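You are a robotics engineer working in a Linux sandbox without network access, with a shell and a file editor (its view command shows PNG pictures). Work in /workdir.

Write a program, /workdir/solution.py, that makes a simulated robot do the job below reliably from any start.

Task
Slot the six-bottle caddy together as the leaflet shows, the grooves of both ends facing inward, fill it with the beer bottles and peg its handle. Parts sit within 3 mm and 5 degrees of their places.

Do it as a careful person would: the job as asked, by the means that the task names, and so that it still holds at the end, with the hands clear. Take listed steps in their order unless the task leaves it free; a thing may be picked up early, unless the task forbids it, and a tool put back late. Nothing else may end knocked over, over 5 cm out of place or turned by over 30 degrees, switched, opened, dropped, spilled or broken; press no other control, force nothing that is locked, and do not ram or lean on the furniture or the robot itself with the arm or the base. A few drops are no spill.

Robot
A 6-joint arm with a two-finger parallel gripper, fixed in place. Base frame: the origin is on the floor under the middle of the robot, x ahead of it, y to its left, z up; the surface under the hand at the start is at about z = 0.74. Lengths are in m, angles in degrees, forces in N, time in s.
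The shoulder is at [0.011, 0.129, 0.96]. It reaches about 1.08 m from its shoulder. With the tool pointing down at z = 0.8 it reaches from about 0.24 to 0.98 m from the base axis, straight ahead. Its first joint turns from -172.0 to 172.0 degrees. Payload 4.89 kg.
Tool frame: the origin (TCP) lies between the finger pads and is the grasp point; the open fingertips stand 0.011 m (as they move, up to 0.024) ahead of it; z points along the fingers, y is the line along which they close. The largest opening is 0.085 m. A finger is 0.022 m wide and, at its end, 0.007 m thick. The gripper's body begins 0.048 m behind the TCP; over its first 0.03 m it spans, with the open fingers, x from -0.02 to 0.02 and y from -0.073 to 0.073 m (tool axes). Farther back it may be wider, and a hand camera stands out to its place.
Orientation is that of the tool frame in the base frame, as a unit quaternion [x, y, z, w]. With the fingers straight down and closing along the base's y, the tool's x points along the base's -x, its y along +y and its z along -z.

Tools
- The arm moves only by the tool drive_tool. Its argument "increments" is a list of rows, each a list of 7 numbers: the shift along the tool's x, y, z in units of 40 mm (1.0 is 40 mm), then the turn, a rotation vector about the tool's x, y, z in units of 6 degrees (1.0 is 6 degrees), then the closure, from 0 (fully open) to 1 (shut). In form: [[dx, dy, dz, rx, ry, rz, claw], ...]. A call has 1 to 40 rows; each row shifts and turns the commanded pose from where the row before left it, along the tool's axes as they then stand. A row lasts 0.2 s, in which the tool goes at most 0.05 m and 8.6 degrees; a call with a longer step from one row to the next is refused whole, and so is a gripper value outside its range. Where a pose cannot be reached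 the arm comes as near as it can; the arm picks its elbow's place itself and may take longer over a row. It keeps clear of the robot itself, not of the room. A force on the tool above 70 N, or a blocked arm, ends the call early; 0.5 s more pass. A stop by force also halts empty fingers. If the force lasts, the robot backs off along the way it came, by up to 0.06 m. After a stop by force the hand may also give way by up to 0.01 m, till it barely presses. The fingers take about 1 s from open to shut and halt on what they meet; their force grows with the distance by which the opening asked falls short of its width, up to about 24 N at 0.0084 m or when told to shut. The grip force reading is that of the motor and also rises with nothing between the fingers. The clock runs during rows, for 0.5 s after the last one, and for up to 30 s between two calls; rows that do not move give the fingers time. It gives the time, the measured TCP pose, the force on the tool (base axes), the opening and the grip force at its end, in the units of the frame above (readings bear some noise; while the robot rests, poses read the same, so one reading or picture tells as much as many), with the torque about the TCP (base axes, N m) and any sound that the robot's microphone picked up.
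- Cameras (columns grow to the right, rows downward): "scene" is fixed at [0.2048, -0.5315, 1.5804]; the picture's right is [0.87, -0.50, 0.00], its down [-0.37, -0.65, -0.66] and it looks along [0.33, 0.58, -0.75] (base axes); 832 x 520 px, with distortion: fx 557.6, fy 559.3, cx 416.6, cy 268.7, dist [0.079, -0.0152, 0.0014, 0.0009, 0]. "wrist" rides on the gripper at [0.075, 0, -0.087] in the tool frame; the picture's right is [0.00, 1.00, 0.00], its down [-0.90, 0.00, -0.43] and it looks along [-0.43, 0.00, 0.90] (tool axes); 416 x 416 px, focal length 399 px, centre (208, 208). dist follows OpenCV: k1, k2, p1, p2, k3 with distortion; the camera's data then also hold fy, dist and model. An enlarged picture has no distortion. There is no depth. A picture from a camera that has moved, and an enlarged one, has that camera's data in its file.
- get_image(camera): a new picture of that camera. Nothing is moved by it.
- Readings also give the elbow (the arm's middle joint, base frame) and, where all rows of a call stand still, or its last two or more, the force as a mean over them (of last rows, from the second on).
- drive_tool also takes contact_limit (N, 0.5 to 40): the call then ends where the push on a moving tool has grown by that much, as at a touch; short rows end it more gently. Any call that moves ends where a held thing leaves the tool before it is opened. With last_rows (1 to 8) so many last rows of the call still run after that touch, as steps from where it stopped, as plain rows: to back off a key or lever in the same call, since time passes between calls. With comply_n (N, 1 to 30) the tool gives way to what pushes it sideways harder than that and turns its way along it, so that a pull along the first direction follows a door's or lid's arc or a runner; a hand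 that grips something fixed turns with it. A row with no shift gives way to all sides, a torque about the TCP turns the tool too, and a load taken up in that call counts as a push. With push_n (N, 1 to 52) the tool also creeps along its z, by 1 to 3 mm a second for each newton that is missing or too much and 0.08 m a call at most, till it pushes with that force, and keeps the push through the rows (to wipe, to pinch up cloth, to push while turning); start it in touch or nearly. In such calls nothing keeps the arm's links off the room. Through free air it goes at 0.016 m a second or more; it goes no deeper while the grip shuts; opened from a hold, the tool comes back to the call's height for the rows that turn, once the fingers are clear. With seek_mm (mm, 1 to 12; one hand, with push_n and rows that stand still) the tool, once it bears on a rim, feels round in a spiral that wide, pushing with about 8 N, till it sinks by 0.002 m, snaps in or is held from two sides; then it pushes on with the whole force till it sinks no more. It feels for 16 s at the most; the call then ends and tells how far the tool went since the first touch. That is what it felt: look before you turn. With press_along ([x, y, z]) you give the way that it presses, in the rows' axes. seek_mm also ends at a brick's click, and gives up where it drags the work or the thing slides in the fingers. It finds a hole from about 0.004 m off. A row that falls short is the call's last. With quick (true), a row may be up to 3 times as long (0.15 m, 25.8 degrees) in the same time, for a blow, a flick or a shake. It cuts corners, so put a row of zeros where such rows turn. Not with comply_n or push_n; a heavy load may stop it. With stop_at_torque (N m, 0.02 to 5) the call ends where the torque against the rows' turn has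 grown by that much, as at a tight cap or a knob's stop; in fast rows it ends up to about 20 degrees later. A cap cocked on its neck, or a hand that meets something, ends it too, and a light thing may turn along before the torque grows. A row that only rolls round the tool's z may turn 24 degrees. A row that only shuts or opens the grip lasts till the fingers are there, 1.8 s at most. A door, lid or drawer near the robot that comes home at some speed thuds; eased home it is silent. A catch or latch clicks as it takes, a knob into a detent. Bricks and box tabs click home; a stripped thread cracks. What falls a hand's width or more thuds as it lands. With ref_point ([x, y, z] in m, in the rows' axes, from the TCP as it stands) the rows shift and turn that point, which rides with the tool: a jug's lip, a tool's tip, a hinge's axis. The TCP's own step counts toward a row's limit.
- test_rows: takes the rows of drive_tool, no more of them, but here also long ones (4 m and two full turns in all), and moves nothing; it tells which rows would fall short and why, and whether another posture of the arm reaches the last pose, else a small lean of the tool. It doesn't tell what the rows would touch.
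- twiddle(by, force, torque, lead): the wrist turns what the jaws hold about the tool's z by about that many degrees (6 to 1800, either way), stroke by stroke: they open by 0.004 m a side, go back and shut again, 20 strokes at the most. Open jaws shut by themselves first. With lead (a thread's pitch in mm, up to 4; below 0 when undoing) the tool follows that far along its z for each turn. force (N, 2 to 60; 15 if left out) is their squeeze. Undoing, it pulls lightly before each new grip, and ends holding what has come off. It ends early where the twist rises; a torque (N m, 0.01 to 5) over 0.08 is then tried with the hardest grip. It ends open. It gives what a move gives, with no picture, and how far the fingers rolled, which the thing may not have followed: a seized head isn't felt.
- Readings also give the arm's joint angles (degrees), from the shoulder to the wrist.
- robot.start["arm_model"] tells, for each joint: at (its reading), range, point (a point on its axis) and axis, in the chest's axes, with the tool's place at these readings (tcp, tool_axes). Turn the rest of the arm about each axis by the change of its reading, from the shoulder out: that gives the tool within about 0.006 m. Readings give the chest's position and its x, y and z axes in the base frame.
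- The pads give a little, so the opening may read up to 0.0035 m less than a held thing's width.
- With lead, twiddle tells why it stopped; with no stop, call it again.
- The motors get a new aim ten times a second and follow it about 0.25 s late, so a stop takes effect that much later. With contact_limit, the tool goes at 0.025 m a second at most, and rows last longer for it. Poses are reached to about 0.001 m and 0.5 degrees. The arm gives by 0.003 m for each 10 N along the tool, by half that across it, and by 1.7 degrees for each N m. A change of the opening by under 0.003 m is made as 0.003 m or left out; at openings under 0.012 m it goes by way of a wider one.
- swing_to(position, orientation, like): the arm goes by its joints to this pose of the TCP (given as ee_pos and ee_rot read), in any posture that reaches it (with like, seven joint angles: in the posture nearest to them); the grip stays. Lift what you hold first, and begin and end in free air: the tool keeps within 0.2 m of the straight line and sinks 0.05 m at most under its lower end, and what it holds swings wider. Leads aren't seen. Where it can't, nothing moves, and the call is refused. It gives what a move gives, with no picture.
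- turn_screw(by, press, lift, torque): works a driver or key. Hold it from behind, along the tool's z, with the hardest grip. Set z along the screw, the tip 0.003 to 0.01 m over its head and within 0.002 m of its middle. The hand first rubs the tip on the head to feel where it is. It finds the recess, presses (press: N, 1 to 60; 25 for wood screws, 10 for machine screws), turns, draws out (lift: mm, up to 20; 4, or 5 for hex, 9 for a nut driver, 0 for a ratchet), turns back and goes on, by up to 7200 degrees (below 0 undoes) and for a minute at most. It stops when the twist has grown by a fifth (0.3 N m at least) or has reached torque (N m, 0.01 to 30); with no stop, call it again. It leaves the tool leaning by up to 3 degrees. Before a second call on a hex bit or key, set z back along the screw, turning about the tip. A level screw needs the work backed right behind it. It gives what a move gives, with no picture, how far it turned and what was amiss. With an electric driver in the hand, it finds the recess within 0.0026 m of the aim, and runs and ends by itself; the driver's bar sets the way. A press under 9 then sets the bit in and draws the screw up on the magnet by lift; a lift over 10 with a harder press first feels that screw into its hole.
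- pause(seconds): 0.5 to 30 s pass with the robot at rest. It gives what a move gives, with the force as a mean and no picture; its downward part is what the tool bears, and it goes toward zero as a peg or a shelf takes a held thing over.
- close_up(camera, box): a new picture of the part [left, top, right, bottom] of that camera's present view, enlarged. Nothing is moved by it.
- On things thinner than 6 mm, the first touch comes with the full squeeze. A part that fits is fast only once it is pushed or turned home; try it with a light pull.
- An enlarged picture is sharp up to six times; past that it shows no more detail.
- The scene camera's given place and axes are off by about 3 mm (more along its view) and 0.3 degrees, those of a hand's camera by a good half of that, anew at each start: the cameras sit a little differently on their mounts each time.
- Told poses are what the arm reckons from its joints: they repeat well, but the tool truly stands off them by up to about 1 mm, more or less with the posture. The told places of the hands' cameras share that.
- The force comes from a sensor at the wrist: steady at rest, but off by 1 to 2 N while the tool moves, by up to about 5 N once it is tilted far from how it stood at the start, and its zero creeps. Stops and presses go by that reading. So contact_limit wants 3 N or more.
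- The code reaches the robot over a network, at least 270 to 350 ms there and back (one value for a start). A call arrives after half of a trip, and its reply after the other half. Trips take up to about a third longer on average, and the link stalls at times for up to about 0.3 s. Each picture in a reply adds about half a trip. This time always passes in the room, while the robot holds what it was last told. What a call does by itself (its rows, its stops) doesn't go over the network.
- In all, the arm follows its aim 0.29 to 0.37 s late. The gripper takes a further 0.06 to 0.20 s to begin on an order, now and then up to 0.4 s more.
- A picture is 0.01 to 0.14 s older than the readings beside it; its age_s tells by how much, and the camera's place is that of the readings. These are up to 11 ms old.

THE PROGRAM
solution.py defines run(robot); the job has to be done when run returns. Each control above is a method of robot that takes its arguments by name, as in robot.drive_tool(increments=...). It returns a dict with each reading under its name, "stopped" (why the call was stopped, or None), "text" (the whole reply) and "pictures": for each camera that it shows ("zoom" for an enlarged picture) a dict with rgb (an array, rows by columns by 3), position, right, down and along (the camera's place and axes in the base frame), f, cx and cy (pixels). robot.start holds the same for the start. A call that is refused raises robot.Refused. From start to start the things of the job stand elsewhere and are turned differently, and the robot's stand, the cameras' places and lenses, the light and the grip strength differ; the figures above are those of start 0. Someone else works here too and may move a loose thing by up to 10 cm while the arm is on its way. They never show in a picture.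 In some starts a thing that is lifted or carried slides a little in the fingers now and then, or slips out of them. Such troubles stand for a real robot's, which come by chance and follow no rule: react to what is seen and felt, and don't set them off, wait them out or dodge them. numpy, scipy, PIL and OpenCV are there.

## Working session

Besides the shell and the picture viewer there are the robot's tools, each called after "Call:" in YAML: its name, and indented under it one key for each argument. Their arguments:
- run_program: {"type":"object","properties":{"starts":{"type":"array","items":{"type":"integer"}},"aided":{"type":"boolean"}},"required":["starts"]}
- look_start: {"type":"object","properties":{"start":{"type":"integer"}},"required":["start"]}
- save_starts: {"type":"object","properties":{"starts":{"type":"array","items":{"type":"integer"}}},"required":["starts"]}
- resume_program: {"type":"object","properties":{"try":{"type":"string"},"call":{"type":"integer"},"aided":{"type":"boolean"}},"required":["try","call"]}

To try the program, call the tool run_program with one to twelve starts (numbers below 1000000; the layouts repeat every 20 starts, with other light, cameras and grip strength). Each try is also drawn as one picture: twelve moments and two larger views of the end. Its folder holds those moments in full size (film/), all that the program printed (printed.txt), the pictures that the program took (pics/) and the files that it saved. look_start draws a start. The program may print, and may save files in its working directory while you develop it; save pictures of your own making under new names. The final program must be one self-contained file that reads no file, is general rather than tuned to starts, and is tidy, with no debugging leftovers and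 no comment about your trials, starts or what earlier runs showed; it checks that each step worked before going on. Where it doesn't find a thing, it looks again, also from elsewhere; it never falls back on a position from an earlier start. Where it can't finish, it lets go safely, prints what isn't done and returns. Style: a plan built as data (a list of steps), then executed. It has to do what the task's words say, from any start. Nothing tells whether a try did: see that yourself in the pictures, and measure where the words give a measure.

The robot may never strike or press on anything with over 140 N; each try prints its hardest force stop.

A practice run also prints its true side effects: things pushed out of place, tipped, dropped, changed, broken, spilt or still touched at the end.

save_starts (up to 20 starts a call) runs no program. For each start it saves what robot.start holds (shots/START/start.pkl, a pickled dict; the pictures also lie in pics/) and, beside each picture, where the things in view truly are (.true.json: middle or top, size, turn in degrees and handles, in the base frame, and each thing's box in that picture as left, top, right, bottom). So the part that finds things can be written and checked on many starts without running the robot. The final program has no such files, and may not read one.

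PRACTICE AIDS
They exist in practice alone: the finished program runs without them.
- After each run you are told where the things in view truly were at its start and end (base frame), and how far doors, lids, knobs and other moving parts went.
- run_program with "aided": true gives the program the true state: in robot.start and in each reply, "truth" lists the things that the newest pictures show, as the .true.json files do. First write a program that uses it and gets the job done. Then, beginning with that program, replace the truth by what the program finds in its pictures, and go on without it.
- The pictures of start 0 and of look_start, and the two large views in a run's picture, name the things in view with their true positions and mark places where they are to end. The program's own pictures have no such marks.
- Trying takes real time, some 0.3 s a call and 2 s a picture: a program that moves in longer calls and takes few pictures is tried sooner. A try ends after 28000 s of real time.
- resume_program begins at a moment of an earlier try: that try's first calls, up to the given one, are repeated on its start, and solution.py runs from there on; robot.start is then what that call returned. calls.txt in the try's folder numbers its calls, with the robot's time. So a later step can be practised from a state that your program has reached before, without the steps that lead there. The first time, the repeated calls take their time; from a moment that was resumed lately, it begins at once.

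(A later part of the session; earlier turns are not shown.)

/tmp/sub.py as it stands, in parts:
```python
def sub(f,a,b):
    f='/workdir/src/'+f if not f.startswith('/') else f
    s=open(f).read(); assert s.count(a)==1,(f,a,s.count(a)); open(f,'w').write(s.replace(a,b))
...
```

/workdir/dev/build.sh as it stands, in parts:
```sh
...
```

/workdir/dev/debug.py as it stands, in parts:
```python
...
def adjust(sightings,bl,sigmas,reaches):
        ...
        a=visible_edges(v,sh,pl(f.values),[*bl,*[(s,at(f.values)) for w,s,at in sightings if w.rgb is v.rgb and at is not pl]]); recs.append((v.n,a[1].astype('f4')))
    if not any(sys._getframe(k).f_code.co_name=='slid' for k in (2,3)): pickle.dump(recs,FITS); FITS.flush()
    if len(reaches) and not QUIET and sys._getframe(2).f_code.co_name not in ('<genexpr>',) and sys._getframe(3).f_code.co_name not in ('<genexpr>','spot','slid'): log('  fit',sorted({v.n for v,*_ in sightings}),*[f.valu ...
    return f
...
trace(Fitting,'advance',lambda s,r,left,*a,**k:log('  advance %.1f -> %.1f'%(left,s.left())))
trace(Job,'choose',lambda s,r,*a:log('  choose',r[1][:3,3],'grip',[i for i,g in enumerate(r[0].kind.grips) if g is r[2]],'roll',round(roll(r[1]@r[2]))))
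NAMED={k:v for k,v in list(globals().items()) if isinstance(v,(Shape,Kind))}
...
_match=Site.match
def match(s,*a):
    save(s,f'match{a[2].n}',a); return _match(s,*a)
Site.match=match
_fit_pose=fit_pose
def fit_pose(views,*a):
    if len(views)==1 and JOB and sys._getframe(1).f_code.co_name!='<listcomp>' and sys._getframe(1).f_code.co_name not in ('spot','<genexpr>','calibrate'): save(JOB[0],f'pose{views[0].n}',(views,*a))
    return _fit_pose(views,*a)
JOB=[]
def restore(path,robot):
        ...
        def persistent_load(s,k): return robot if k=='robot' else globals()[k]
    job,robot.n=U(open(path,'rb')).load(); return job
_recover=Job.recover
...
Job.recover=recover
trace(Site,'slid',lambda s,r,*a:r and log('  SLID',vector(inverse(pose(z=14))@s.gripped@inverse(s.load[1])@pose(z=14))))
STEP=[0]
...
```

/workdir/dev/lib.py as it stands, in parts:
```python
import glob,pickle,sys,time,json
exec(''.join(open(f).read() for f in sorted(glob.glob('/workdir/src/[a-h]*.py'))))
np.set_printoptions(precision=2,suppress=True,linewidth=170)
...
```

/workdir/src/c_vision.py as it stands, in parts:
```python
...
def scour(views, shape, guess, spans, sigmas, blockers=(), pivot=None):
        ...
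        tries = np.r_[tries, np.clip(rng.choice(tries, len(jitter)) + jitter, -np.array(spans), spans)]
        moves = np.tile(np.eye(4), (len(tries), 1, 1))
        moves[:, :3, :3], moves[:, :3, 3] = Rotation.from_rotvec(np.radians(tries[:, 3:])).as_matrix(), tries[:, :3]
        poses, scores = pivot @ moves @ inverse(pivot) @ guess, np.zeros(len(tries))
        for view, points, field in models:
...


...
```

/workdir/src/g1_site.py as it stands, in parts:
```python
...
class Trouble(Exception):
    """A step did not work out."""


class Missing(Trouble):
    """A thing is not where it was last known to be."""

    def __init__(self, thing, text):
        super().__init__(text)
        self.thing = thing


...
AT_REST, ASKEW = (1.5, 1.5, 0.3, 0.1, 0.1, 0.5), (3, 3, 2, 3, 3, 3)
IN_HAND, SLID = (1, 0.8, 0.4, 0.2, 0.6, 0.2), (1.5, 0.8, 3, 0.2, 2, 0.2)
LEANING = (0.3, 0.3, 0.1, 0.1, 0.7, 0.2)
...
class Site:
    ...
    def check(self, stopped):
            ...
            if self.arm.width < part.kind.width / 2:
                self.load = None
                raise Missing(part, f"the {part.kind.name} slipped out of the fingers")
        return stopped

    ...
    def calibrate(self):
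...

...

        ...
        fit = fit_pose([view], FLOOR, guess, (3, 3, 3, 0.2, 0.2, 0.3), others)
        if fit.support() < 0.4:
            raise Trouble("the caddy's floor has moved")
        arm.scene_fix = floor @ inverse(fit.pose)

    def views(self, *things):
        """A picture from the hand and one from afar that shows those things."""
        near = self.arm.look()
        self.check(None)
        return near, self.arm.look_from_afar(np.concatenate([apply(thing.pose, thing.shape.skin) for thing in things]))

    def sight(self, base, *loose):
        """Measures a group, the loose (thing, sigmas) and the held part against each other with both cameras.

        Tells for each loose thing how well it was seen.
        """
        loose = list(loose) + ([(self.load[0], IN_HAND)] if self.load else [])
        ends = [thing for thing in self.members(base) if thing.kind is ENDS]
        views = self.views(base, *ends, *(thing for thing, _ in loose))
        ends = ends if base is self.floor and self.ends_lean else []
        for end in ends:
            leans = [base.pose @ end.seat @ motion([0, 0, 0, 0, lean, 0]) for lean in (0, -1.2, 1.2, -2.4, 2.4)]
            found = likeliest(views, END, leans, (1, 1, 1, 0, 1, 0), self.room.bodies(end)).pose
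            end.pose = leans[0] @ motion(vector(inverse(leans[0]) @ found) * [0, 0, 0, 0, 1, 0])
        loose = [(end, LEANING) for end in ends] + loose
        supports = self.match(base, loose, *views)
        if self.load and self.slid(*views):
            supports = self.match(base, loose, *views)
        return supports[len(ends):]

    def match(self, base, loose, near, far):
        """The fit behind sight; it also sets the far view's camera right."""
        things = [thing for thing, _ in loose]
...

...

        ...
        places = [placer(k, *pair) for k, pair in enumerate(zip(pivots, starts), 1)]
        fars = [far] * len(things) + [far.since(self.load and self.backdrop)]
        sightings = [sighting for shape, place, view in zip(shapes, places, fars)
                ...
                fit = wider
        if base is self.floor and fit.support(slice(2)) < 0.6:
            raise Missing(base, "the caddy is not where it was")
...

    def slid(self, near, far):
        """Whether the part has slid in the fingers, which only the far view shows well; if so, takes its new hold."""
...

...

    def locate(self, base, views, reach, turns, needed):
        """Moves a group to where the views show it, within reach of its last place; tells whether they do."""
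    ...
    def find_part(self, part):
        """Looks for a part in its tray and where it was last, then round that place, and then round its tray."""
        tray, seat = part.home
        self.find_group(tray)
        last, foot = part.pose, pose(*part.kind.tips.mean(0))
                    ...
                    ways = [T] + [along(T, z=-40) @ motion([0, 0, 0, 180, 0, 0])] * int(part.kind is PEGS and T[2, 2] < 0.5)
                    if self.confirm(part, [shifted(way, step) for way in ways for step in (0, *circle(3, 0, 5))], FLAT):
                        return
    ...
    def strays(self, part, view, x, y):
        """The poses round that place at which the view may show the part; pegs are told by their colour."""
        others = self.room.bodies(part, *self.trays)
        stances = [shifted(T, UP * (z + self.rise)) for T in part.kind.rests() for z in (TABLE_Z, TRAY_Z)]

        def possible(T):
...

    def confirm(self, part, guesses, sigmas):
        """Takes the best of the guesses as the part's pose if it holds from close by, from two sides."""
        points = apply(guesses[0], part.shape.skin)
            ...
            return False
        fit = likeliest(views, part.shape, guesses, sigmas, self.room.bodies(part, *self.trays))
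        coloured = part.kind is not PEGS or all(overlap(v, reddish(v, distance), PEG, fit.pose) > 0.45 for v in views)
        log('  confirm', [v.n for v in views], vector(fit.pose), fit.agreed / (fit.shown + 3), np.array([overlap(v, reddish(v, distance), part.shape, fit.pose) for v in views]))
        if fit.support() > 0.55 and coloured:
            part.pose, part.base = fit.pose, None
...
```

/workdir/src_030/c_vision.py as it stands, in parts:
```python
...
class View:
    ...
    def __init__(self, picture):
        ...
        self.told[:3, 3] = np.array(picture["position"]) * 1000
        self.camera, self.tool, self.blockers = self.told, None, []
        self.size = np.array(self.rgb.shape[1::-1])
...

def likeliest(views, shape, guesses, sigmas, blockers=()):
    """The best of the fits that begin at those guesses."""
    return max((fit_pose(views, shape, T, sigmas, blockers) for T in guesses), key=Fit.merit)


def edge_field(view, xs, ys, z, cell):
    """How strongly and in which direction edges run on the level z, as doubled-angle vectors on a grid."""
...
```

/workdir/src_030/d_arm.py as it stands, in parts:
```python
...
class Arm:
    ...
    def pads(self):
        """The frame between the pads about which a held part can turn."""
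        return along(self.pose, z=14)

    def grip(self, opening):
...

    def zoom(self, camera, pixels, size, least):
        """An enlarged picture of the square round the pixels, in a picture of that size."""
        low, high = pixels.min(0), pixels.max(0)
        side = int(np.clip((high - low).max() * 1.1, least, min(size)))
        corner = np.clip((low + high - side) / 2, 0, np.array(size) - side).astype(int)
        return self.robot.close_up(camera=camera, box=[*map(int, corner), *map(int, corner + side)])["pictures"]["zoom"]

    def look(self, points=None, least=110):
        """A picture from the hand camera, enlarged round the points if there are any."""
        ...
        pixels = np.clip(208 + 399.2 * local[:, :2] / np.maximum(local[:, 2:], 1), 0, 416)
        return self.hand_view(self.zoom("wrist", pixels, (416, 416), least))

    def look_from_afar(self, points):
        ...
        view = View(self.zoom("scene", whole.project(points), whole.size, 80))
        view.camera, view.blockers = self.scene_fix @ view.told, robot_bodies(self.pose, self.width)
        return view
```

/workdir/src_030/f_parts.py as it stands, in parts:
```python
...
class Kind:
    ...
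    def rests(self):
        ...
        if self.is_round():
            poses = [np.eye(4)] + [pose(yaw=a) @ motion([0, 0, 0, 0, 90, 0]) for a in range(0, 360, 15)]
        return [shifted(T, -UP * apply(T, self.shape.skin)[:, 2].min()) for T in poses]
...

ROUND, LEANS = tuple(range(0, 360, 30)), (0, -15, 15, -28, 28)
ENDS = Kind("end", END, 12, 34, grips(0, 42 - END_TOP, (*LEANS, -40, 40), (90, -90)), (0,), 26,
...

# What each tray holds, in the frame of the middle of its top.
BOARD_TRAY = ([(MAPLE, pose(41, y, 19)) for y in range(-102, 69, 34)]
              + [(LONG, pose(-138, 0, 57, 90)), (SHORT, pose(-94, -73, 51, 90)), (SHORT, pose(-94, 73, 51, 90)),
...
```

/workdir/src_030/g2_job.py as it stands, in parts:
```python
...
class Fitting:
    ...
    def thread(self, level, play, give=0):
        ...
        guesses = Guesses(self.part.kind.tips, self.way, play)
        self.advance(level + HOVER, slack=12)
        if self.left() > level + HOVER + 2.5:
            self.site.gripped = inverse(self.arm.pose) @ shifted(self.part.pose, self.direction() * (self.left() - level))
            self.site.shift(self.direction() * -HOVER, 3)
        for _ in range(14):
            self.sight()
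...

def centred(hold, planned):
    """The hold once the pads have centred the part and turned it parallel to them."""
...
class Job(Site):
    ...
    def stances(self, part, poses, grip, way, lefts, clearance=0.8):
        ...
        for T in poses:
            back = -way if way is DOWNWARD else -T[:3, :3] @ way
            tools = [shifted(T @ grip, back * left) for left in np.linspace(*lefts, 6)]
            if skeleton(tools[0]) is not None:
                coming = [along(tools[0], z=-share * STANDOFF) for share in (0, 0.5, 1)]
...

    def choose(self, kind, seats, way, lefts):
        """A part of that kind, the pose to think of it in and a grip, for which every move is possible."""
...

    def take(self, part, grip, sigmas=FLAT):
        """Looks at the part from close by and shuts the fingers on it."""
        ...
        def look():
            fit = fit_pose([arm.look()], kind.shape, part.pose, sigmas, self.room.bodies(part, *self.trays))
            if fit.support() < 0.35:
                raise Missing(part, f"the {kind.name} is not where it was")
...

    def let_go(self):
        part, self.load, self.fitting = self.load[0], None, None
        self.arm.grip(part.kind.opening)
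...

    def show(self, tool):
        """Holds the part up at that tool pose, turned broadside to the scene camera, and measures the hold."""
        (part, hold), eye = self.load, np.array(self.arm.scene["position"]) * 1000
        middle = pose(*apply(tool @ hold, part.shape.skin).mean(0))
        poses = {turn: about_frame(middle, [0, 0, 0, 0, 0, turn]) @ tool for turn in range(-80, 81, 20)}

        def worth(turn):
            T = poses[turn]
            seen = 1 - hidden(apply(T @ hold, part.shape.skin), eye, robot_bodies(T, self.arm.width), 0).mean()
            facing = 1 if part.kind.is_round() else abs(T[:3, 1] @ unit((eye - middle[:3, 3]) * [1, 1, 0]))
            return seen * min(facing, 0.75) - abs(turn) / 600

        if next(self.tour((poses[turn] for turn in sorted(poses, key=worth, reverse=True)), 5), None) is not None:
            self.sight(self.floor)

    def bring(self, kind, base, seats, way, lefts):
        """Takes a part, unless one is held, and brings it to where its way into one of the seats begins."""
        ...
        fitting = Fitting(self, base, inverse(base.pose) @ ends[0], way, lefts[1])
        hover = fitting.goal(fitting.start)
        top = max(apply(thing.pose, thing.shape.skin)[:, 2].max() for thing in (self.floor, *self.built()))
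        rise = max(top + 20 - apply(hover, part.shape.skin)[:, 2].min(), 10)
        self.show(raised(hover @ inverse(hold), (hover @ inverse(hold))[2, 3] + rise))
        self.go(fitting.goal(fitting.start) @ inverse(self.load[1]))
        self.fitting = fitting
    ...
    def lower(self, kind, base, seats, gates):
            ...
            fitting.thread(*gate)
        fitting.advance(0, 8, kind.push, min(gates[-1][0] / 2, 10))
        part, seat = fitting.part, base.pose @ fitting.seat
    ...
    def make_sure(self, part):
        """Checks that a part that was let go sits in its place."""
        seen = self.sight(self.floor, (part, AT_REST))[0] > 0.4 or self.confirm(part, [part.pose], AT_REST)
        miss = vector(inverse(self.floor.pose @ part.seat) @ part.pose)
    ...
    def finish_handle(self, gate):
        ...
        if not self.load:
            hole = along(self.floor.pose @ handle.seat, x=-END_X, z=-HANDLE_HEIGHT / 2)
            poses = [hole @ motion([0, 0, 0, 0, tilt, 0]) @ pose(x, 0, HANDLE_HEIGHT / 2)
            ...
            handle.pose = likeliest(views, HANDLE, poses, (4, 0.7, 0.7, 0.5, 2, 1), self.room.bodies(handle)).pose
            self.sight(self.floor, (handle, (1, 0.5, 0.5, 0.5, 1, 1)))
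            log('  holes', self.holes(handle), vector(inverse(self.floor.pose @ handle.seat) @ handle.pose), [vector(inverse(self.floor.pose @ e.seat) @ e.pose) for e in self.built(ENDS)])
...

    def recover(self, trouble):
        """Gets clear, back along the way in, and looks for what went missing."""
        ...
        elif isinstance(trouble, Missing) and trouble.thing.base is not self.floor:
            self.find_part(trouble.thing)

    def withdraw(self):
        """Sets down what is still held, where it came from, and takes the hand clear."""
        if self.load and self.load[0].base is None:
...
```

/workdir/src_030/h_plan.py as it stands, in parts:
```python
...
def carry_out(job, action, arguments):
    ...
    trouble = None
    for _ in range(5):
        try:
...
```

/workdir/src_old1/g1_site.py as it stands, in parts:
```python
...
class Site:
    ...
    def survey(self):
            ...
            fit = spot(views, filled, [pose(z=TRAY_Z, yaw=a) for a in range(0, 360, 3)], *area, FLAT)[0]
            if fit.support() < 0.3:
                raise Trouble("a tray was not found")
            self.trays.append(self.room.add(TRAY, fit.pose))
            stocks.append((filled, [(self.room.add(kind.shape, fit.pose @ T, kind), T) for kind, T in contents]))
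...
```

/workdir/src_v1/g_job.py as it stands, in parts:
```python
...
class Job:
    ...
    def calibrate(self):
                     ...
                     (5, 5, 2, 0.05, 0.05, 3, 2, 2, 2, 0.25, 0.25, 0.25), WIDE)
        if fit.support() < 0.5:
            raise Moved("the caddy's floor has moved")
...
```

View /workdir/view/p.png

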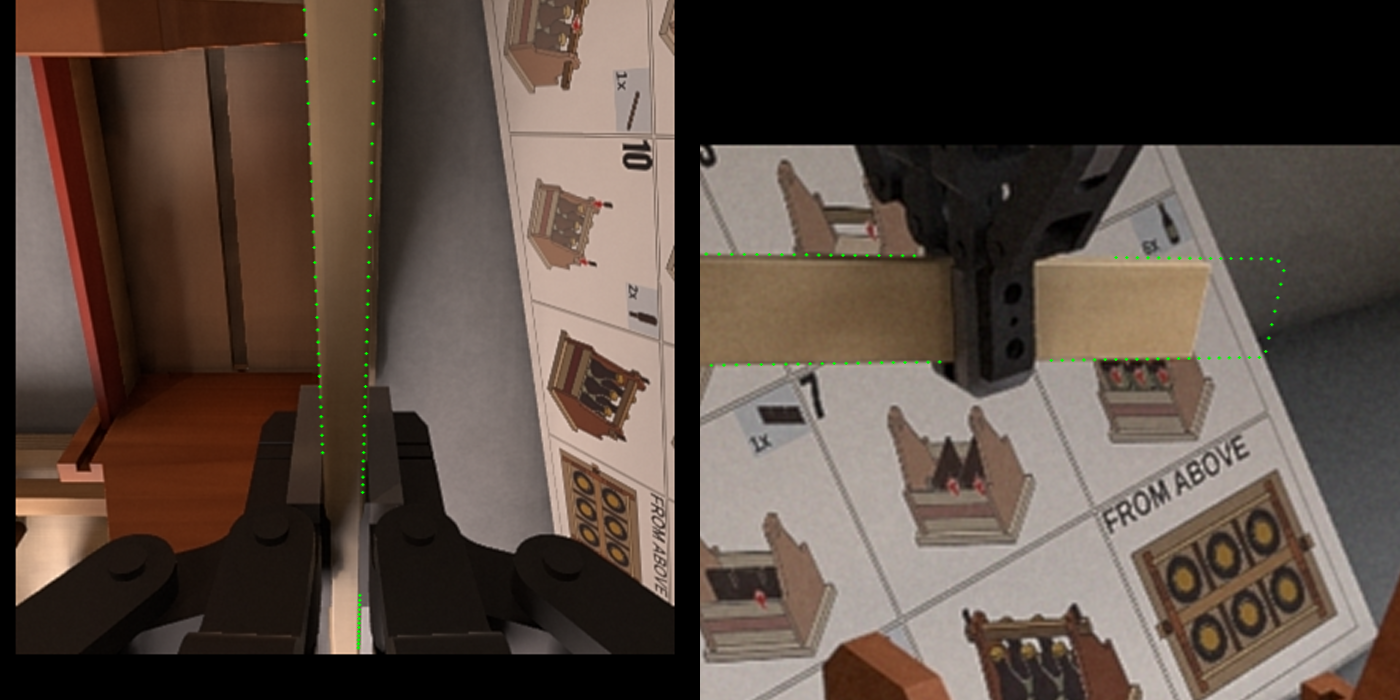

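```bash
cd /workdir; cat > /tmp/e.py <<'E'
exec(open('/tmp/sub.py').read())
sub('c_vision.py','''        moves = np.tile(np.eye(4), (len(tries), 1, 1))
        moves[:, :3, :3], moves[:, :3, 3] = Rotation.from_rotvec(np.radians(tries[:, 3:])).as_matrix(), tries[:, :3]
''','''        turns, moves = Rotation.from_rotvec(np.radians(tries[:, 3:])), np.tile(np.eye(4), (len(tries), 1, 1))
        moves[:, :3, :3], moves[:, :3, 3] = turns.as_matrix(), turns.apply(tries[:, :3])
''')
sub('c_vision.py','''def likeliest(views, shape, guesses, sigmas, blockers=()):
    """The best of the fits that begin at those guesses."""
    return max((fit_pose(views, shape, T, sigmas, blockers) for T in guesses), key=Fit.merit)


''','')
sub('c_vision.py','''def edge_field(''','''def likeliest(*arguments):
    return max(scour(*arguments), key=Fit.merit)


def edge_field(''')
cut('d_arm.py','    def zoom(','    def look(','''    def zoom(self, camera, pixels, size, least):
        """An enlarged picture of the box round the pixels, in a picture of that size."""
        low, high = pixels.min(0), pixels.max(0)
        sides = np.clip((high - low) * 1.1, least, size).astype(int)
        corner = np.clip((low + high - sides) / 2, 0, size - sides).astype(int)
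        return self.robot.close_up(camera=camera, box=[*map(int, corner), *map(int, corner + sides)])["pictures"]["zoom"]

''')
sub('d_arm.py','self.zoom("wrist", pixels, (416, 416), least)','self.zoom("wrist", pixels, np.array([416, 416]), least)')
sub('d_arm.py','''        view.camera, view.blockers = self.scene_fix @ view.told, robot_bodies(self.pose, self.width)
''','''        view.camera, view.blockers = self.scene_fix @ view.told, robot_bodies(self.pose, self.width)
        view.subject = points
''')
sub('c_vision.py','self.camera, self.tool, self.blockers = self.told, None, []','self.camera, self.tool, self.subject, self.blockers = self.told, None, None, []')
sub('d_arm.py','''        """The frame between the pads about which a held part can turn."""
        return along(self.pose, z=14)
''','''        """The level frame between the pads, about whose y a held part can turn."""
        return levelled(along(self.pose, z=14))
''')
cut('g1_site.py','    def views(','    def match(','''    def views(self, *things):
        """A picture from the hand and one from afar that shows those things, framed like the backdrop if there is one."""
        near = self.arm.look()
        self.check(None)
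        points = np.concatenate([apply(thing.pose, thing.shape.skin) for thing in things])
        return near, self.arm.look_from_afar(self.backdrop.subject if self.backdrop else points)

    def sight(self, base, *loose, broadside=False):
        """Measures a group, the loose (thing, sigmas) and the held part against each other with both cameras.

        Tells for each loose thing how well it was seen.
        """
        loose = list(loose) + ([(self.load[0], IN_HAND)] if self.load else [])
        ends = [thing for thing in self.members(base) if thing.kind is ENDS]
        views = self.views(base, *ends, *(thing for thing, _ in loose))
        ends = ends if base is self.floor and self.ends_lean else []
        for end in ends:
            upright = base.pose @ end.seat
            found = likeliest(views, END, upright, (1, 1, 1, 0, 3, 0), (1, 1, 1, 0, 1, 0), self.room.bodies(end)).pose
            end.pose = upright @ motion(vector(inverse(upright) @ found) * [0, 0, 0, 0, 1, 0])
        loose = [(end, LEANING) for end in ends] + loose
        supports = self.match(base, loose, *views)
        if self.backdrop and self.new_hold(*views, broadside):
            supports = self.match(base, loose, *views)
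        return supports[len(ends):]

''')
sub('g1_site.py','far.since(self.load and self.backdrop)','far.since(self.backdrop)')
sub('g1_site.py','''        if base is self.floor and fit.support(slice(2)) < 0.6:''','''        if base is self.floor and fit.support(0) + fit.support(1) < 1.1:''')
cut('g1_site.py','    def slid(','    def locate(','''    def new_hold(self, near, far, broadside):
        """Looks for a hold that fits the views better, as after a slide in the fingers; tells whether it took one."""
        part, pads = self.load[0], self.arm.pads()
        views, others = (near, far.since(self.backdrop)), self.room.bodies(part)
        now = fit_pose(views, part.shape, part.pose, IN_HAND, others, NEAR[-1:], pads)

        def gain(fit):
            """How many more edge points agree than it takes to be sure; the far view tells most."""
            needed = min(8 + 0.08 * now.shown[1], 3 * travel(part.shape, fit.pose, now.pose) - 7 if broadside else np.inf)
            near_gain = (fit.agreed - fit.shown - now.agreed + now.shown)[0]
            return fit.agreed[1] - now.agreed[1] + near_gain - max(needed, 0) if fit.support(1) > 0.5 else -1

        spans = (60 if broadside and not part.kind.is_round() else 4, 0, 20, 0, 20, 0)
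        best = max(scour(views, part.shape, part.pose, spans, SLID, others, pads), key=gain)
        if gain(best) > 0 or broadside:
            self.gripped = inverse(self.arm.pose) @ (best if gain(best) > 0 else now).pose
        return gain(best) > 0

''')
sub('g1_site.py','IN_HAND, SLID = (1, 0.8,','IN_HAND, SLID = (0.7, 0.8,')
sub('g1_site.py','''                self.load = None
''','''                self.load, self.backdrop = None, None
''')
sub('g1_site.py','''        if fit.support() < 0.4:
            raise Trouble("the caddy's floor has moved")
        arm.scene_fix''','''        if fit.support() < 0.3:
            raise Trouble("the caddy's floor has moved")
        arm.scene_fix''')
cut('g1_site.py','''        tray, seat = part.home
        self.find_group(tray)''','''        ring = ''','''        (tray, seat), last = part.home, part.pose
        part.pose = tray.pose @ seat
        self.find_group(tray)
        for T in [tray.pose @ seat] + [last] * (part.base is not tray):
            if self.confirm(part, [T], part.kind.fallen, ASKEW):
                return
''')
sub('g1_site.py','''[shifted(way, step) for way in ways for step in (0, *circle(3, 0, 5))], FLAT):''','''ways, (4, 4, 0, 0, 0, 8), FLAT):''')
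sub('g1_site.py','''    def confirm(self, part, guesses, sigmas):
        """Takes the best of the guesses as the part's pose if it holds from close by, from two sides."""''','''    def confirm(self, part, guesses, spans, sigmas):
        """Takes the best pose round the guesses as the part's if it holds from close by, from two sides."""''')
sub('g1_site.py','''        fit = likeliest(views, part.shape, guesses, sigmas, self.room.bodies(part, *self.trays))
''','''        others = self.room.bodies(part, *self.trays)
        fit = max((likeliest(views, part.shape, T, spans, sigmas, others) for T in guesses), key=Fit.merit)
''')
sub('g1_site.py','''if fit.support() > 0.55 and coloured:''','''if fit.support() > (0.55 if part.kind.is_round() else 0.68) and coloured:''')
sub('g1_site.py','part.kind.fallen, ASKEW','(4, 4, 4, 8, 8, 0) if part.kind.is_round() else (70, 2, 35, 5, 22, 1), ASKEW')

sub('g2_job.py','''            if fit.support() < 0.35:''','''            if fit.support() < 0.5:''')
sub('g2_job.py','''        part, self.load, self.fitting = self.load[0], None, None''','''        part, self.load, self.fitting, self.backdrop = self.load[0], None, None, None''')
sub('g2_job.py','''        def worth(turn):''','''        if not self.backdrop:
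            points = [apply(T @ hold, part.shape.skin) for T in (*poses.values(), hover)]
            points += [apply(thing.pose, thing.shape.skin) for thing in (self.floor, *self.built())]
            self.backdrop = self.arm.look_from_afar(np.concatenate(points))

        def worth(turn):''')
sub('g2_job.py','''    def show(self, tool):
        """Holds the part up at that tool pose, turned broadside to the scene camera, and measures the hold."""
        (part, hold), eye = self.load, np.array(self.arm.scene["position"]) * 1000
''','''    def show(self, hover):
        """Holds the part up over that tool pose, turned broadside to the scene camera, and measures the hold.

        A picture of that place without the part, the backdrop, later tells the part's edges from all others.
        """
        (part, hold), eye = self.load, np.array(self.arm.scene["position"]) * 1000
        caddy = np.concatenate([apply(thing.pose, thing.shape.skin) for thing in (self.floor, *self.built())])
        rise = max(caddy[:, 2].max() + 20 - apply(hover @ hold, part.shape.skin)[:, 2].min(), 10)
        tool = raised(hover, hover[2, 3] + rise)
''')
sub('g2_job.py','''for turn in range(-80, 81, 20)}

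        if not self.backdrop:
            points = [apply(T @ hold, part.shape.skin) for T in (*poses.values(), hover)]
            points += [apply(thing.pose, thing.shape.skin) for thing in (self.floor, *self.built())]
            self.backdrop = self.arm.look_from_afar(np.concatenate(points))
''','''for turn in range(-80, 81, 20)}
        if not self.backdrop:
            sweep = [apply(T @ hold, part.shape.skin) for T in (hover, *poses.values())]
            self.backdrop = self.arm.look_from_afar(np.concatenate([caddy, *sweep]))
''')
sub('g2_job.py','''            self.sight(self.floor)

    def bring''','''            self.sight(self.floor, broadside=True)

    def bring''')
cut('g2_job.py','''        hover = fitting.goal(fitting.start)
''','''        self.go(fitting.goal(fitting.start)''','''        self.show(fitting.goal(fitting.start) @ inverse(hold))
''')
sub('g2_job.py','min(gates[-1][0] / 2, 10))','np.clip(gates[-1][0] / 2, 4, 10))')
sub('g2_job.py','self.confirm(part, [part.pose], AT_REST)','self.confirm(part, [part.pose], AT_REST, AT_REST)')
cut('g2_job.py','''            hole = along(''','''            self.sight(self.floor, (handle, (1,''','''            start = along(self.floor.pose @ handle.seat, x=-END_X)
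            handle.pose = likeliest(self.views(self.floor, handle), HANDLE, start, (16, 1, 1, 0, 9, 1),
                                    (2, 0.7, 0.7, 0.5, 1, 1), self.room.bodies(handle),
                                    along(start, z=-HANDLE_HEIGHT / 2)).pose
''')
sub('g2_job.py','for _ in range(14):','for _ in range(9):')
sub('h_plan.py','for _ in range(5):','for _ in range(7):')
D='/workdir/dev/debug.py'
sub(D,"if not any(sys._getframe(k).f_code.co_name=='slid' for k in (2,3)): pickle","inner=any(f.name in ('new_hold','scour') for f in traceback.extract_stack(limit=7))\n    if not inner: pickle")
sub(D,"if len(reaches) and not QUIET and","if len(reaches) and not QUIET and not inner and")
sub(D,"trace(Site,'slid',lambda s,r,*a:r and log('  SLID',vector(inverse(pose(z=14))@s.gripped@inverse(s.load[1])@pose(z=14))))",
"trace(Site,'new_hold',lambda s,r,n,f,b:r and log('  SLID' if travel(s.load[0].shape,s.gripped,s.load[1])>2.5 else '  rehold',n.n,'show'*b,vector(inverse(pose(z=14))@s.gripped@inverse(s.load[1])@pose(z=14))[[0,2,4]]))")
sub(D,"_fit_pose=fit_pose\ndef fit_pose(views,*a):\n    if len(views)==1 and JOB and sys._getframe(1).f_code.co_name!='<listcomp>' and sys._getframe(1).f_code.co_name not in ('spot','<genexpr>','calibrate'): save(JOB[0],f'pose{views[0].n}',(views,*a))\n    return _fit_pose(views,*a)\n","")
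E
python3 /tmp/e.py; cat src/[a-h]*.py > /tmp/all.py; python3 -m pyflakes /tmp/all.py; grep -n "likeliest\|pads()" src/*.py; sed -n '/def show/,/def lower/p' src/g2_job.py
```

```text
src/c_vision.py:74:    """The offset along each normal of the likeliest picture edge within reach, and its strength."""
src/c_vision.py:184:    """Fits of the shape at the likeliest poses within those spans of guess, which are taken like the sigmas."""
src/c_vision.py:208:def likeliest(*arguments):
src/c_vision.py:259:    """Yields fits of the shape at the likeliest places within xs and ys, the likeliest first."""
src/c_vision.py:288:    """The possible poses, out of the stances moved anywhere, of a small reddish shape; the likeliest first."""
src/g1_site.py:186:            found = likeliest(views, END, upright, (1, 1, 1, 0, 3, 0), (1, 1, 1, 0, 1, 0), self.room.bodies(end)).pose
src/g1_site.py:202:            starts[-1], pivots[-1] = self.arm.pose @ self.gripped, self.arm.pads()
src/g1_site.py:235:        part, pads = self.load[0], self.arm.pads()
src/g1_site.py:310:        fit = max((likeliest(views, part.shape, T, spans, sigmas, others) for T in guesses), key=Fit.merit)
src/g2_job.py:301:            handle.pose = likeliest(self.views(self.floor, handle), HANDLE, start, (16, 1, 1, 0, 9, 1),
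    def show(self, hover):
        """Holds the part up over that tool pose, turned broadside to the scene camera, and measures the hold.

        A picture of that place without the part, the backdrop, later tells the part's edges from all others.
        """
        (part, hold), eye = self.load, np.array(self.arm.scene["position"]) * 1000
        caddy = np.concatenate([apply(thing.pose, thing.shape.skin) for thing in (self.floor, *self.built())])
        rise = max(caddy[:, 2].max() + 20 - apply(hover @ hold, part.shape.skin)[:, 2].min(), 10)
        tool = raised(hover, hover[2, 3] + rise)
        middle = pose(*apply(tool @ hold, part.shape.skin).mean(0))
        poses = {turn: about_frame(middle, [0, 0, 0, 0, 0, turn]) @ tool for turn in range(-80, 81, 20)}
        if not self.backdrop:
            sweep = [apply(T @ hold, part.shape.skin) for T in (hover, *poses.values())]
            self.backdrop = self.arm.look_from_afar(np.concatenate([caddy, *sweep]))

        def worth(turn):
            T = poses[turn]
            seen = 1 - hidden(apply(T @ hold, part.shape.skin), eye, robot_bodies(T, self.arm.width), 0).mean()
            facing = 1 if part.kind.is_round() else abs(T[:3, 1] @ unit((eye - middle[:3, 3]) * [1, 1, 0]))
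            return seen * min(facing, 0.75) - abs(turn) / 600

        if next(self.tour((poses[turn] for turn in sorted(poses, key=worth, reverse=True)), 5), None) is not None:
            self.sight(self.floor, broadside=True)

    def bring(self, kind, base, seats, way, lefts):
        """Takes a part, unless one is held, and brings it to where its way into one of the seats begins."""
        if not self.load:
            part, start, grip = self.choose(kind, [base.pose @ seat for seat in seats], way, lefts)
            part.pose = start
            self.take(part, grip)
            part.base = None
            self.shift((part.pose[:3, 2] if part.pose[2, 2] > 0.9 else UP) * kind.lift, 4)
        part, hold = self.load
        ends = self.stances(part, [base.pose @ seat for seat in seats], inverse(hold), way, lefts, -6)
        if not ends:
            raise Trouble(f"no room for the hand at the place of the {kind.name}")
        fitting = Fitting(self, base, inverse(base.pose) @ ends[0], way, lefts[1])
        self.show(fitting.goal(fitting.start) @ inverse(hold))
        self.go(fitting.goal(fitting.start) @ inverse(self.load[1]))
        self.fitting = fitting
        return fitting
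    def lower(self, kind, base, seats, gates):
python3.13: No module named pyflakes
```

```bash
cd /workdir; cat > /tmp/e.py <<'E'
exec(open('/tmp/sub.py').read())
cut('g2_job.py','''        self.advance(level + HOVER, slack=12)
''','''        for _ in range(9):''','''        if self.left() > level + LEAD_IN + 3:
            self.advance(level + HOVER, slack=12)
            if self.left() > level + HOVER + 2.5:
                lower = shifted(self.part.pose, self.direction() * (self.left() - level))
                self.site.gripped = inverse(self.arm.pose) @ lower
                self.site.shift(self.direction() * -HOVER, 3)
''')
E
python3 /tmp/e.py; ls runs/030_start53 | grep -E "trouble|state2"; grep -E "TROUBLE|GAVE|confirm" runs/030_start53/log.txt | tail -8 | cut -c1-200; cat > /tmp/t4.py <<'E'
exec(open('/workdir/dev/lib.py').read())
f=sorted(glob.glob('/workdir/runs/030_start53/trouble8*.pkl'))[-1]
job,_=load(f); part=job.spare(PEGS)[0]; print(f,vector(part.pose),part.pose[:3,2],vector(job.floor.pose),[vector(t.pose) for t in job.trays])
handle,=job.built(HANDLES); side=-np.sign(handle.pose[:3,0]@job.floor.pose[:3,0])
seats=[handle.pose@pose(side*PEG_X,0,28,90*(1+side)+yaw) for yaw in range(-75,76,25)]
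for g in PEGS.grips:
    print('grip')
    for T in PEGS.turned(part.pose):
        tool=T@g
        if tool[2,2]<-.3:
            sk=skeleton(tool); print('  ',tool[:3,2],round(roll(tool)),sk is not None, sk is not None and job.room.gaps([tool,along(tool,z=-45)],28,but=[part]))
    print(' ends',len(job.stances(part,seats,g,DOWNWARD,(0,29.5),.8)))
E
python3 /tmp/t4.py; ls runs/030_start53/film | head -20
```

```text
state2.pkl
state20.pkl
state21.pkl
trouble420.pkl
trouble446.pkl
trouble681.pkl
trouble809.pkl
trouble831.pkl
trouble834.pkl
trouble837.pkl
TROUBLE 809 Missing('the peg is not where it was')
  confirm [817, 819] [517.59 -83.69 789.37   0.97  -4.02   0.41] [0.22 0.18] [0.1  0.15]
  confirm [823, 825] [ 606.22 -284.75  766.95 -126.75    1.17  126.75] [0.31 0.64] [0.21 0.38]
  confirm [829, 831] [ 348.15  -98.48  747.33 -124.13    6.64  124.13] [0.95 0.94] [0.96 0.81]
TROUBLE 831 Trouble('no way to bring the peg to its place')
TROUBLE 834 Trouble('no way to bring the peg to its place')
TROUBLE 837 Trouble('no way to bring the peg to its place')
GAVE UP Trouble('no way to bring the peg to its place')
/workdir/runs/030_start53/trouble837.pkl [ 348.15  -98.48  747.33 -124.13    6.64  124.13] [-0.99  0.11  0.  ] [592.33 139.58 759.09  -0.02   0.    -3.92] [array([578.82, 440.39, 760.94,  -0.  ,  -0.  ,  -9.39]), array([ 573.98, -162.72,  760.67,   -0.  ,    0.  ,    0.35])]
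grip
 ends 7
grip
   [ 0.7  -0.08 -0.71] 75 False False
   [ 0.67 -0.43 -0.61] 104 False False
   [ 0.64 -0.68 -0.35] 120 False False
   [ 0.77  0.53 -0.35] 88 False False
   [ 0.74  0.28 -0.61] 86 False False
 ends 1
grip
   [ 0.57 -0.06 -0.82] 110 False False
   [ 0.53 -0.47 -0.71] 132 False False
   [ 0.49 -0.77 -0.41] 132 False False
   [ 0.65  0.64 -0.41] 94 False False
   [ 0.61  0.35 -0.71] 99 False False
 ends 1
grip
   [ 0.81 -0.09 -0.57] 38 False False
   [ 0.78 -0.37 -0.5 ] 99 False False
   [ 0.85  0.2  -0.5 ] 68 False False
 ends 3
grip
   [ 0.42 -0.05 -0.91] 125 False False
   [ 0.37 -0.5  -0.78] 144 False False
   [ 0.34 -0.83 -0.45] 146 False False
   [ 0.5   0.74 -0.45] 98 True [-13.81   7.02]
   [ 0.47  0.41 -0.78] 109 False False
 ends 0
00_0s.png
01_64s.png
02_127s.png
03_207s.png
04_331s.png
05_514s.png
06_792s.png
07_916s.png
08_1130s.png
09_1382s.png
10_1597s.png
11_1611s.png
```

```bash
cd /workdir; cat > /tmp/e.py <<'E'
exec(open('/tmp/sub.py').read())
sub('g1_site.py','''class Missing(Trouble):
    """A thing is not where it was last known to be."""

    def __init__(self, thing, text):
        super().__init__(text)
        self.thing = thing
''','''class Missing(Trouble):
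    """A thing is not where it was last known to be."""


class Awkward(Trouble):
    """No grip on a part, as it lies, takes it to its place."""
''')
sub('g1_site.py','''    """A step did not work out."""
''','''    """A step did not work out."""

    def __init__(self, text, thing=None):
        super().__init__(text)
        self.thing = thing
''')
import re
for f in ('g1_site.py','g2_job.py'):
    s=open('/workdir/src/'+f).read()
    s=re.sub(r'Missing\((part|base), (f?"[^"]*"|text)\)',r'Missing(\2, \1)',s)
    open('/workdir/src/'+f,'w').write(s)
cut('g2_job.py','    def choose(','    def take(','''    def choose(self, kind, grips, seats, way, lefts):
        """A part of that kind, put in the pose to think of it in, and a grip for which every move is possible."""
        parts = [part for part in self.spare(kind) if part.base is None] or self.spare(kind)
        parts.sort(key=lambda part: -np.linalg.norm(part.pose[:2, 3]))
        for clearance, grip, part in product((0.8, -1), grips, parts):
            starts = self.stances(part, kind.turned(part.pose), grip, DOWNWARD, (0, kind.lift), clearance)[:2]
            ends = self.stances(part, seats, grip, way, lefts, clearance)[:2] if starts else ()
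            for start, end in product(starts, ends):
                if self.room.route(shifted(start @ grip, UP * kind.lift), withdrawn(end, way, lefts[1]) @ grip,
                                   kind.width, (part, inverse(grip))):
                    part.pose = start
                    return part, grip
        raise Awkward(f"no way to bring the {kind.name} to its place", parts[0])

''')
sub('g2_job.py','''            back = -way if way is DOWNWARD else -T[:3, :3] @ way
            tools = [shifted(T @ grip, back * left) for left in np.linspace(*lefts, 6)]
''','''            tools = [withdrawn(T, way, left) @ grip for left in np.linspace(*lefts, 6)]
''')
sub('g2_job.py','''def centred(''','''def withdrawn(T, way, left):
    """The pose from which a part still has that far to go to T: straight down, or along its own way."""
    return shifted(T, -left * (way if way is DOWNWARD else T[:3, :3] @ way))


def centred(''')
sub('g2_job.py','''    def let_go(self):''','''    def pick(self, part, grip):
        """Takes a part and draws it out of its tray."""
        self.take(part, grip)
        part.base = None
        self.shift((part.pose[:3, 2] if part.pose[2, 2] > 0.9 else UP) * part.kind.lift, 4)

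    def let_go(self):''')
cut('g2_job.py','''            part, start, grip = self.choose(''','''        part, hold = self.load
        ends =''','''            self.pick(*self.choose(kind, kind.grips, [base.pose @ seat for seat in seats], way, lefts))
''')
sub('g2_job.py','''    def recover(self''','''    def lay_out(self, peg):
        """Lays a peg that lies awkwardly on the free middle of its tray, with its head away from the robot."""
        middle = apply(peg.home[0].pose, [-1, 80, 7.5])
        rests = [T for yaw in (0, 40, -40, 80, -80) for T in PEGS.turned(pose(*middle, yaw) @ LYING @ pose(z=20))]
        self.pick(*self.choose(PEGS, SIDE_HOLDS, rests, DOWNWARD, (0, LEAD_IN)))
        hold = self.load[1]
        for rest in self.stances(peg, rests, inverse(hold), DOWNWARD, (0, LEAD_IN), -6)[:1]:
            self.go(shifted(rest, UP * LEAD_IN) @ inverse(hold))
        self.shift(DOWNWARD * (LEAD_IN + 1), 2, contact_limit=4)
        self.let_go()

    def recover(self''')
sub('g2_job.py','''            self.find_part(trouble.thing)
''','''            self.find_part(trouble.thing)
        elif isinstance(trouble, Awkward) and trouble.thing.kind is PEGS:
            self.lay_out(trouble.thing)
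''')
sub('f_parts.py','''[pose(yaw=a) @ motion([0, 0, 0, 0, 90, 0]) for a in range(0, 360, 15)]''','''[pose(yaw=a) @ LYING for a in range(0, 360, 15)]''')
sub('f_parts.py','''ROUND, LEANS = ''','''LYING = motion([0, 0, 0, 0, 90, 0])
ROUND, LEANS = ''')
sub('f_parts.py','''
# What each tray''','''SIDE_HOLDS = [along(tool_pose([5, 0, -14], 0, lean), x=11 * np.sign(90 - lean), z=-fingertip(10)) for lean in (90, 105, 120)]

# What each tray''')
sub('/workdir/dev/debug.py',"trace(Job,'choose',lambda s,r,*a:log('  choose',r[1][:3,3],'grip',[i for i,g in enumerate(r[0].kind.grips) if g is r[2]],'roll',round(roll(r[1]@r[2]))))","trace(Job,'choose',lambda s,r,kind,grips,*a:log('  choose',r[0].pose[:3,3],'grip',[i for i,g in enumerate(grips) if g is r[1]],'roll',round(roll(r[0].pose@r[1]))))")
E
python3 /tmp/e.py; grep -n "Missing(" src/*.py; cat > /tmp/t4.py <<'E'
exec(open('/workdir/dev/lib.py').read())
job,_=load('/workdir/runs/030_start53/trouble837.pkl'); part=job.spare(PEGS)[0]
for g in SIDE_HOLDS+PEGS.grips[1:2]:
    print('grip',g[:3,2],apply(g,[[11,0,23.8],[-11,0,23.8]]))
    for T in PEGS.turned(part.pose):
        tool=T@g
        if tool[2,2]<-.7:
            sk=skeleton(tool); print('  ',tool[:3,2],round(roll(tool)),sk is not None and job.room.gaps([tool,along(tool,z=-45)],28,but=[part]))
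middle = apply(part.home[0].pose, [-1, 80, 7.5])
rests = [T for yaw in (0, 40, -40, 80, -80) for T in PEGS.turned(pose(*middle, yaw) @ LYING @ pose(z=20))]
p,g=job.choose(PEGS,SIDE_HOLDS,rests,DOWNWARD,(0,14))
print(g)
handle,=job.built(HANDLES); side=-np.sign(handle.pose[:3,0]@job.floor.pose[:3,0])
seats=[handle.pose@pose(side*PEG_X,0,28,90*(1+side)+yaw) for yaw in range(-75,76,25)]
for r in job.stances(p,rests,g,DOWNWARD,(0,14),-6):
    p.pose=r; print(r[:3,2],(r@g)[:3,2],end=' ')
    try: print(job.choose(PEGS,PEGS.grips,seats,DOWNWARD,(0,29.5))[1][:3,2])
    except Trouble as e: print(e)
E
python3 /tmp/t4.py
```

```text
src/g1_site.py:11:class Missing(Trouble):
src/g1_site.py:74:                raise Missing(f"the {part.kind.name} slipped out of the fingers", part)
src/g1_site.py:226:            raise Missing("the caddy is not where it was", base)
src/g2_job.py:187:                raise Missing(f"the {kind.name} is not where it was", part)
src/g2_job.py:197:            raise Missing(f"the fingers met something at the {kind.name}", part)
src/g2_job.py:201:            raise Missing(f"the fingers missed the {kind.name}", part)
src/g2_job.py:275:            raise Trouble(text) if seen else Missing(text, part)
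grip [ 1.  0. -0.] [[  4.93   0.   -25.  ]
 [  4.93   0.    -3.  ]]
   [-0. -0. -1.] 143 False
   [-0.05 -0.5  -0.87] 165 False
   [ 0.05  0.5  -0.87] 122 [-6.95 32.03]
grip [0.97 0.   0.26] [[  4.94   0.   -14.02]
 [ -0.76   0.     7.23]]
   [-0.26  0.03 -0.97] 150 [ 3.23 39.55]
   [-0.31 -0.45 -0.84] 175 False
   [-0.21  0.51 -0.84] 127 [-6.97 30.67]
grip [0.87 0.   0.5 ] [[  4.94   0.   -14.03]
 [ -6.06   0.     5.02]]
   [-0.5   0.05 -0.87] 157 [ 3.13 30.53]
   [-0.54 -0.38 -0.75] -175 False
   [-0.45  0.48 -0.75] 132 [-7.05 22.73]
grip [ 0.71  0.   -0.71] [[-10.6    0.   -22.51]
 [  4.95   0.    -6.95]]
   [ 0.7  -0.08 -0.71] 75 False
[[  0.26   0.     0.97 -20.9 ]
 [  0.     1.     0.     0.  ]
 [ -0.97   0.     0.26  -9.55]
 [  0.     0.     0.     1.  ]]
[ 0.77 -0.64  0.  ] [ 0.2  -0.17 -0.97] [ 0.71  0.   -0.71]
[1. 0. 0.] [ 0.26  0.   -0.97] [ 0.82  0.   -0.57]
[ 0.17 -0.98  0.  ] [ 0.04 -0.25 -0.97] [ 0.71  0.   -0.71]
[0.77 0.64 0.  ] [ 0.2   0.17 -0.97] [ 0.71  0.   -0.71]
[0.17 0.98 0.  ] [ 0.04  0.25 -0.97] [ 0.91  0.   -0.42]
```

```bash
cd /workdir; cat > /tmp/e.py <<'E'
exec(open('/tmp/sub.py').read())
sub('f_parts.py','''SIDE_HOLDS = [along(tool_pose([5, 0, -14], 0, lean), x=11 * np.sign(90 - lean), z=-fingertip(10)) for lean in (90, 105, 120)]''',
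'''SIDE_HOLDS = [along(tool_pose([5, 0, -22], 0, lean), x=-11, z=-fingertip(10)) @ pose(yaw=turn)
              for lean in (92, 105, 120) for turn in (0, 180)]''')
sub('/workdir/dev/debug.py',"job,robot.n=U(open(path,'rb')).load(); return job","job,robot.n=U(open(path,'rb')).load(); job.__dict__.setdefault('backdrop',None); return job")
E
python3 /tmp/e.py; python3 /tmp/t4.py | tail -9; bash dev/build.sh 99 030_start53 21
```

```text
[[  0.26   0.     0.97 -20.9 ]
 [  0.     1.     0.     0.  ]
 [ -0.97   0.     0.26 -17.55]
 [  0.     0.     0.     1.  ]]
[ 0.77 -0.64  0.  ] [ 0.2  -0.17 -0.97] [ 0.71  0.   -0.71]
[1. 0. 0.] [ 0.26  0.   -0.97] [ 0.82  0.   -0.57]
[ 0.17 -0.98  0.  ] [ 0.04 -0.25 -0.97] [ 0.71  0.   -0.71]
[0.77 0.64 0.  ] [ 0.2   0.17 -0.97] [ 0.71  0.   -0.71]
[0.17 0.98 0.  ] [ 0.04  0.25 -0.97] [ 0.91  0.   -0.42]
STEP 21 peg call 805 real 1757 cpu 132
```

```bash
cd /workdir; bash dev/build.sh; rm -rf runs/022* runs/028* runs/029*
```

```text
(no output)
```

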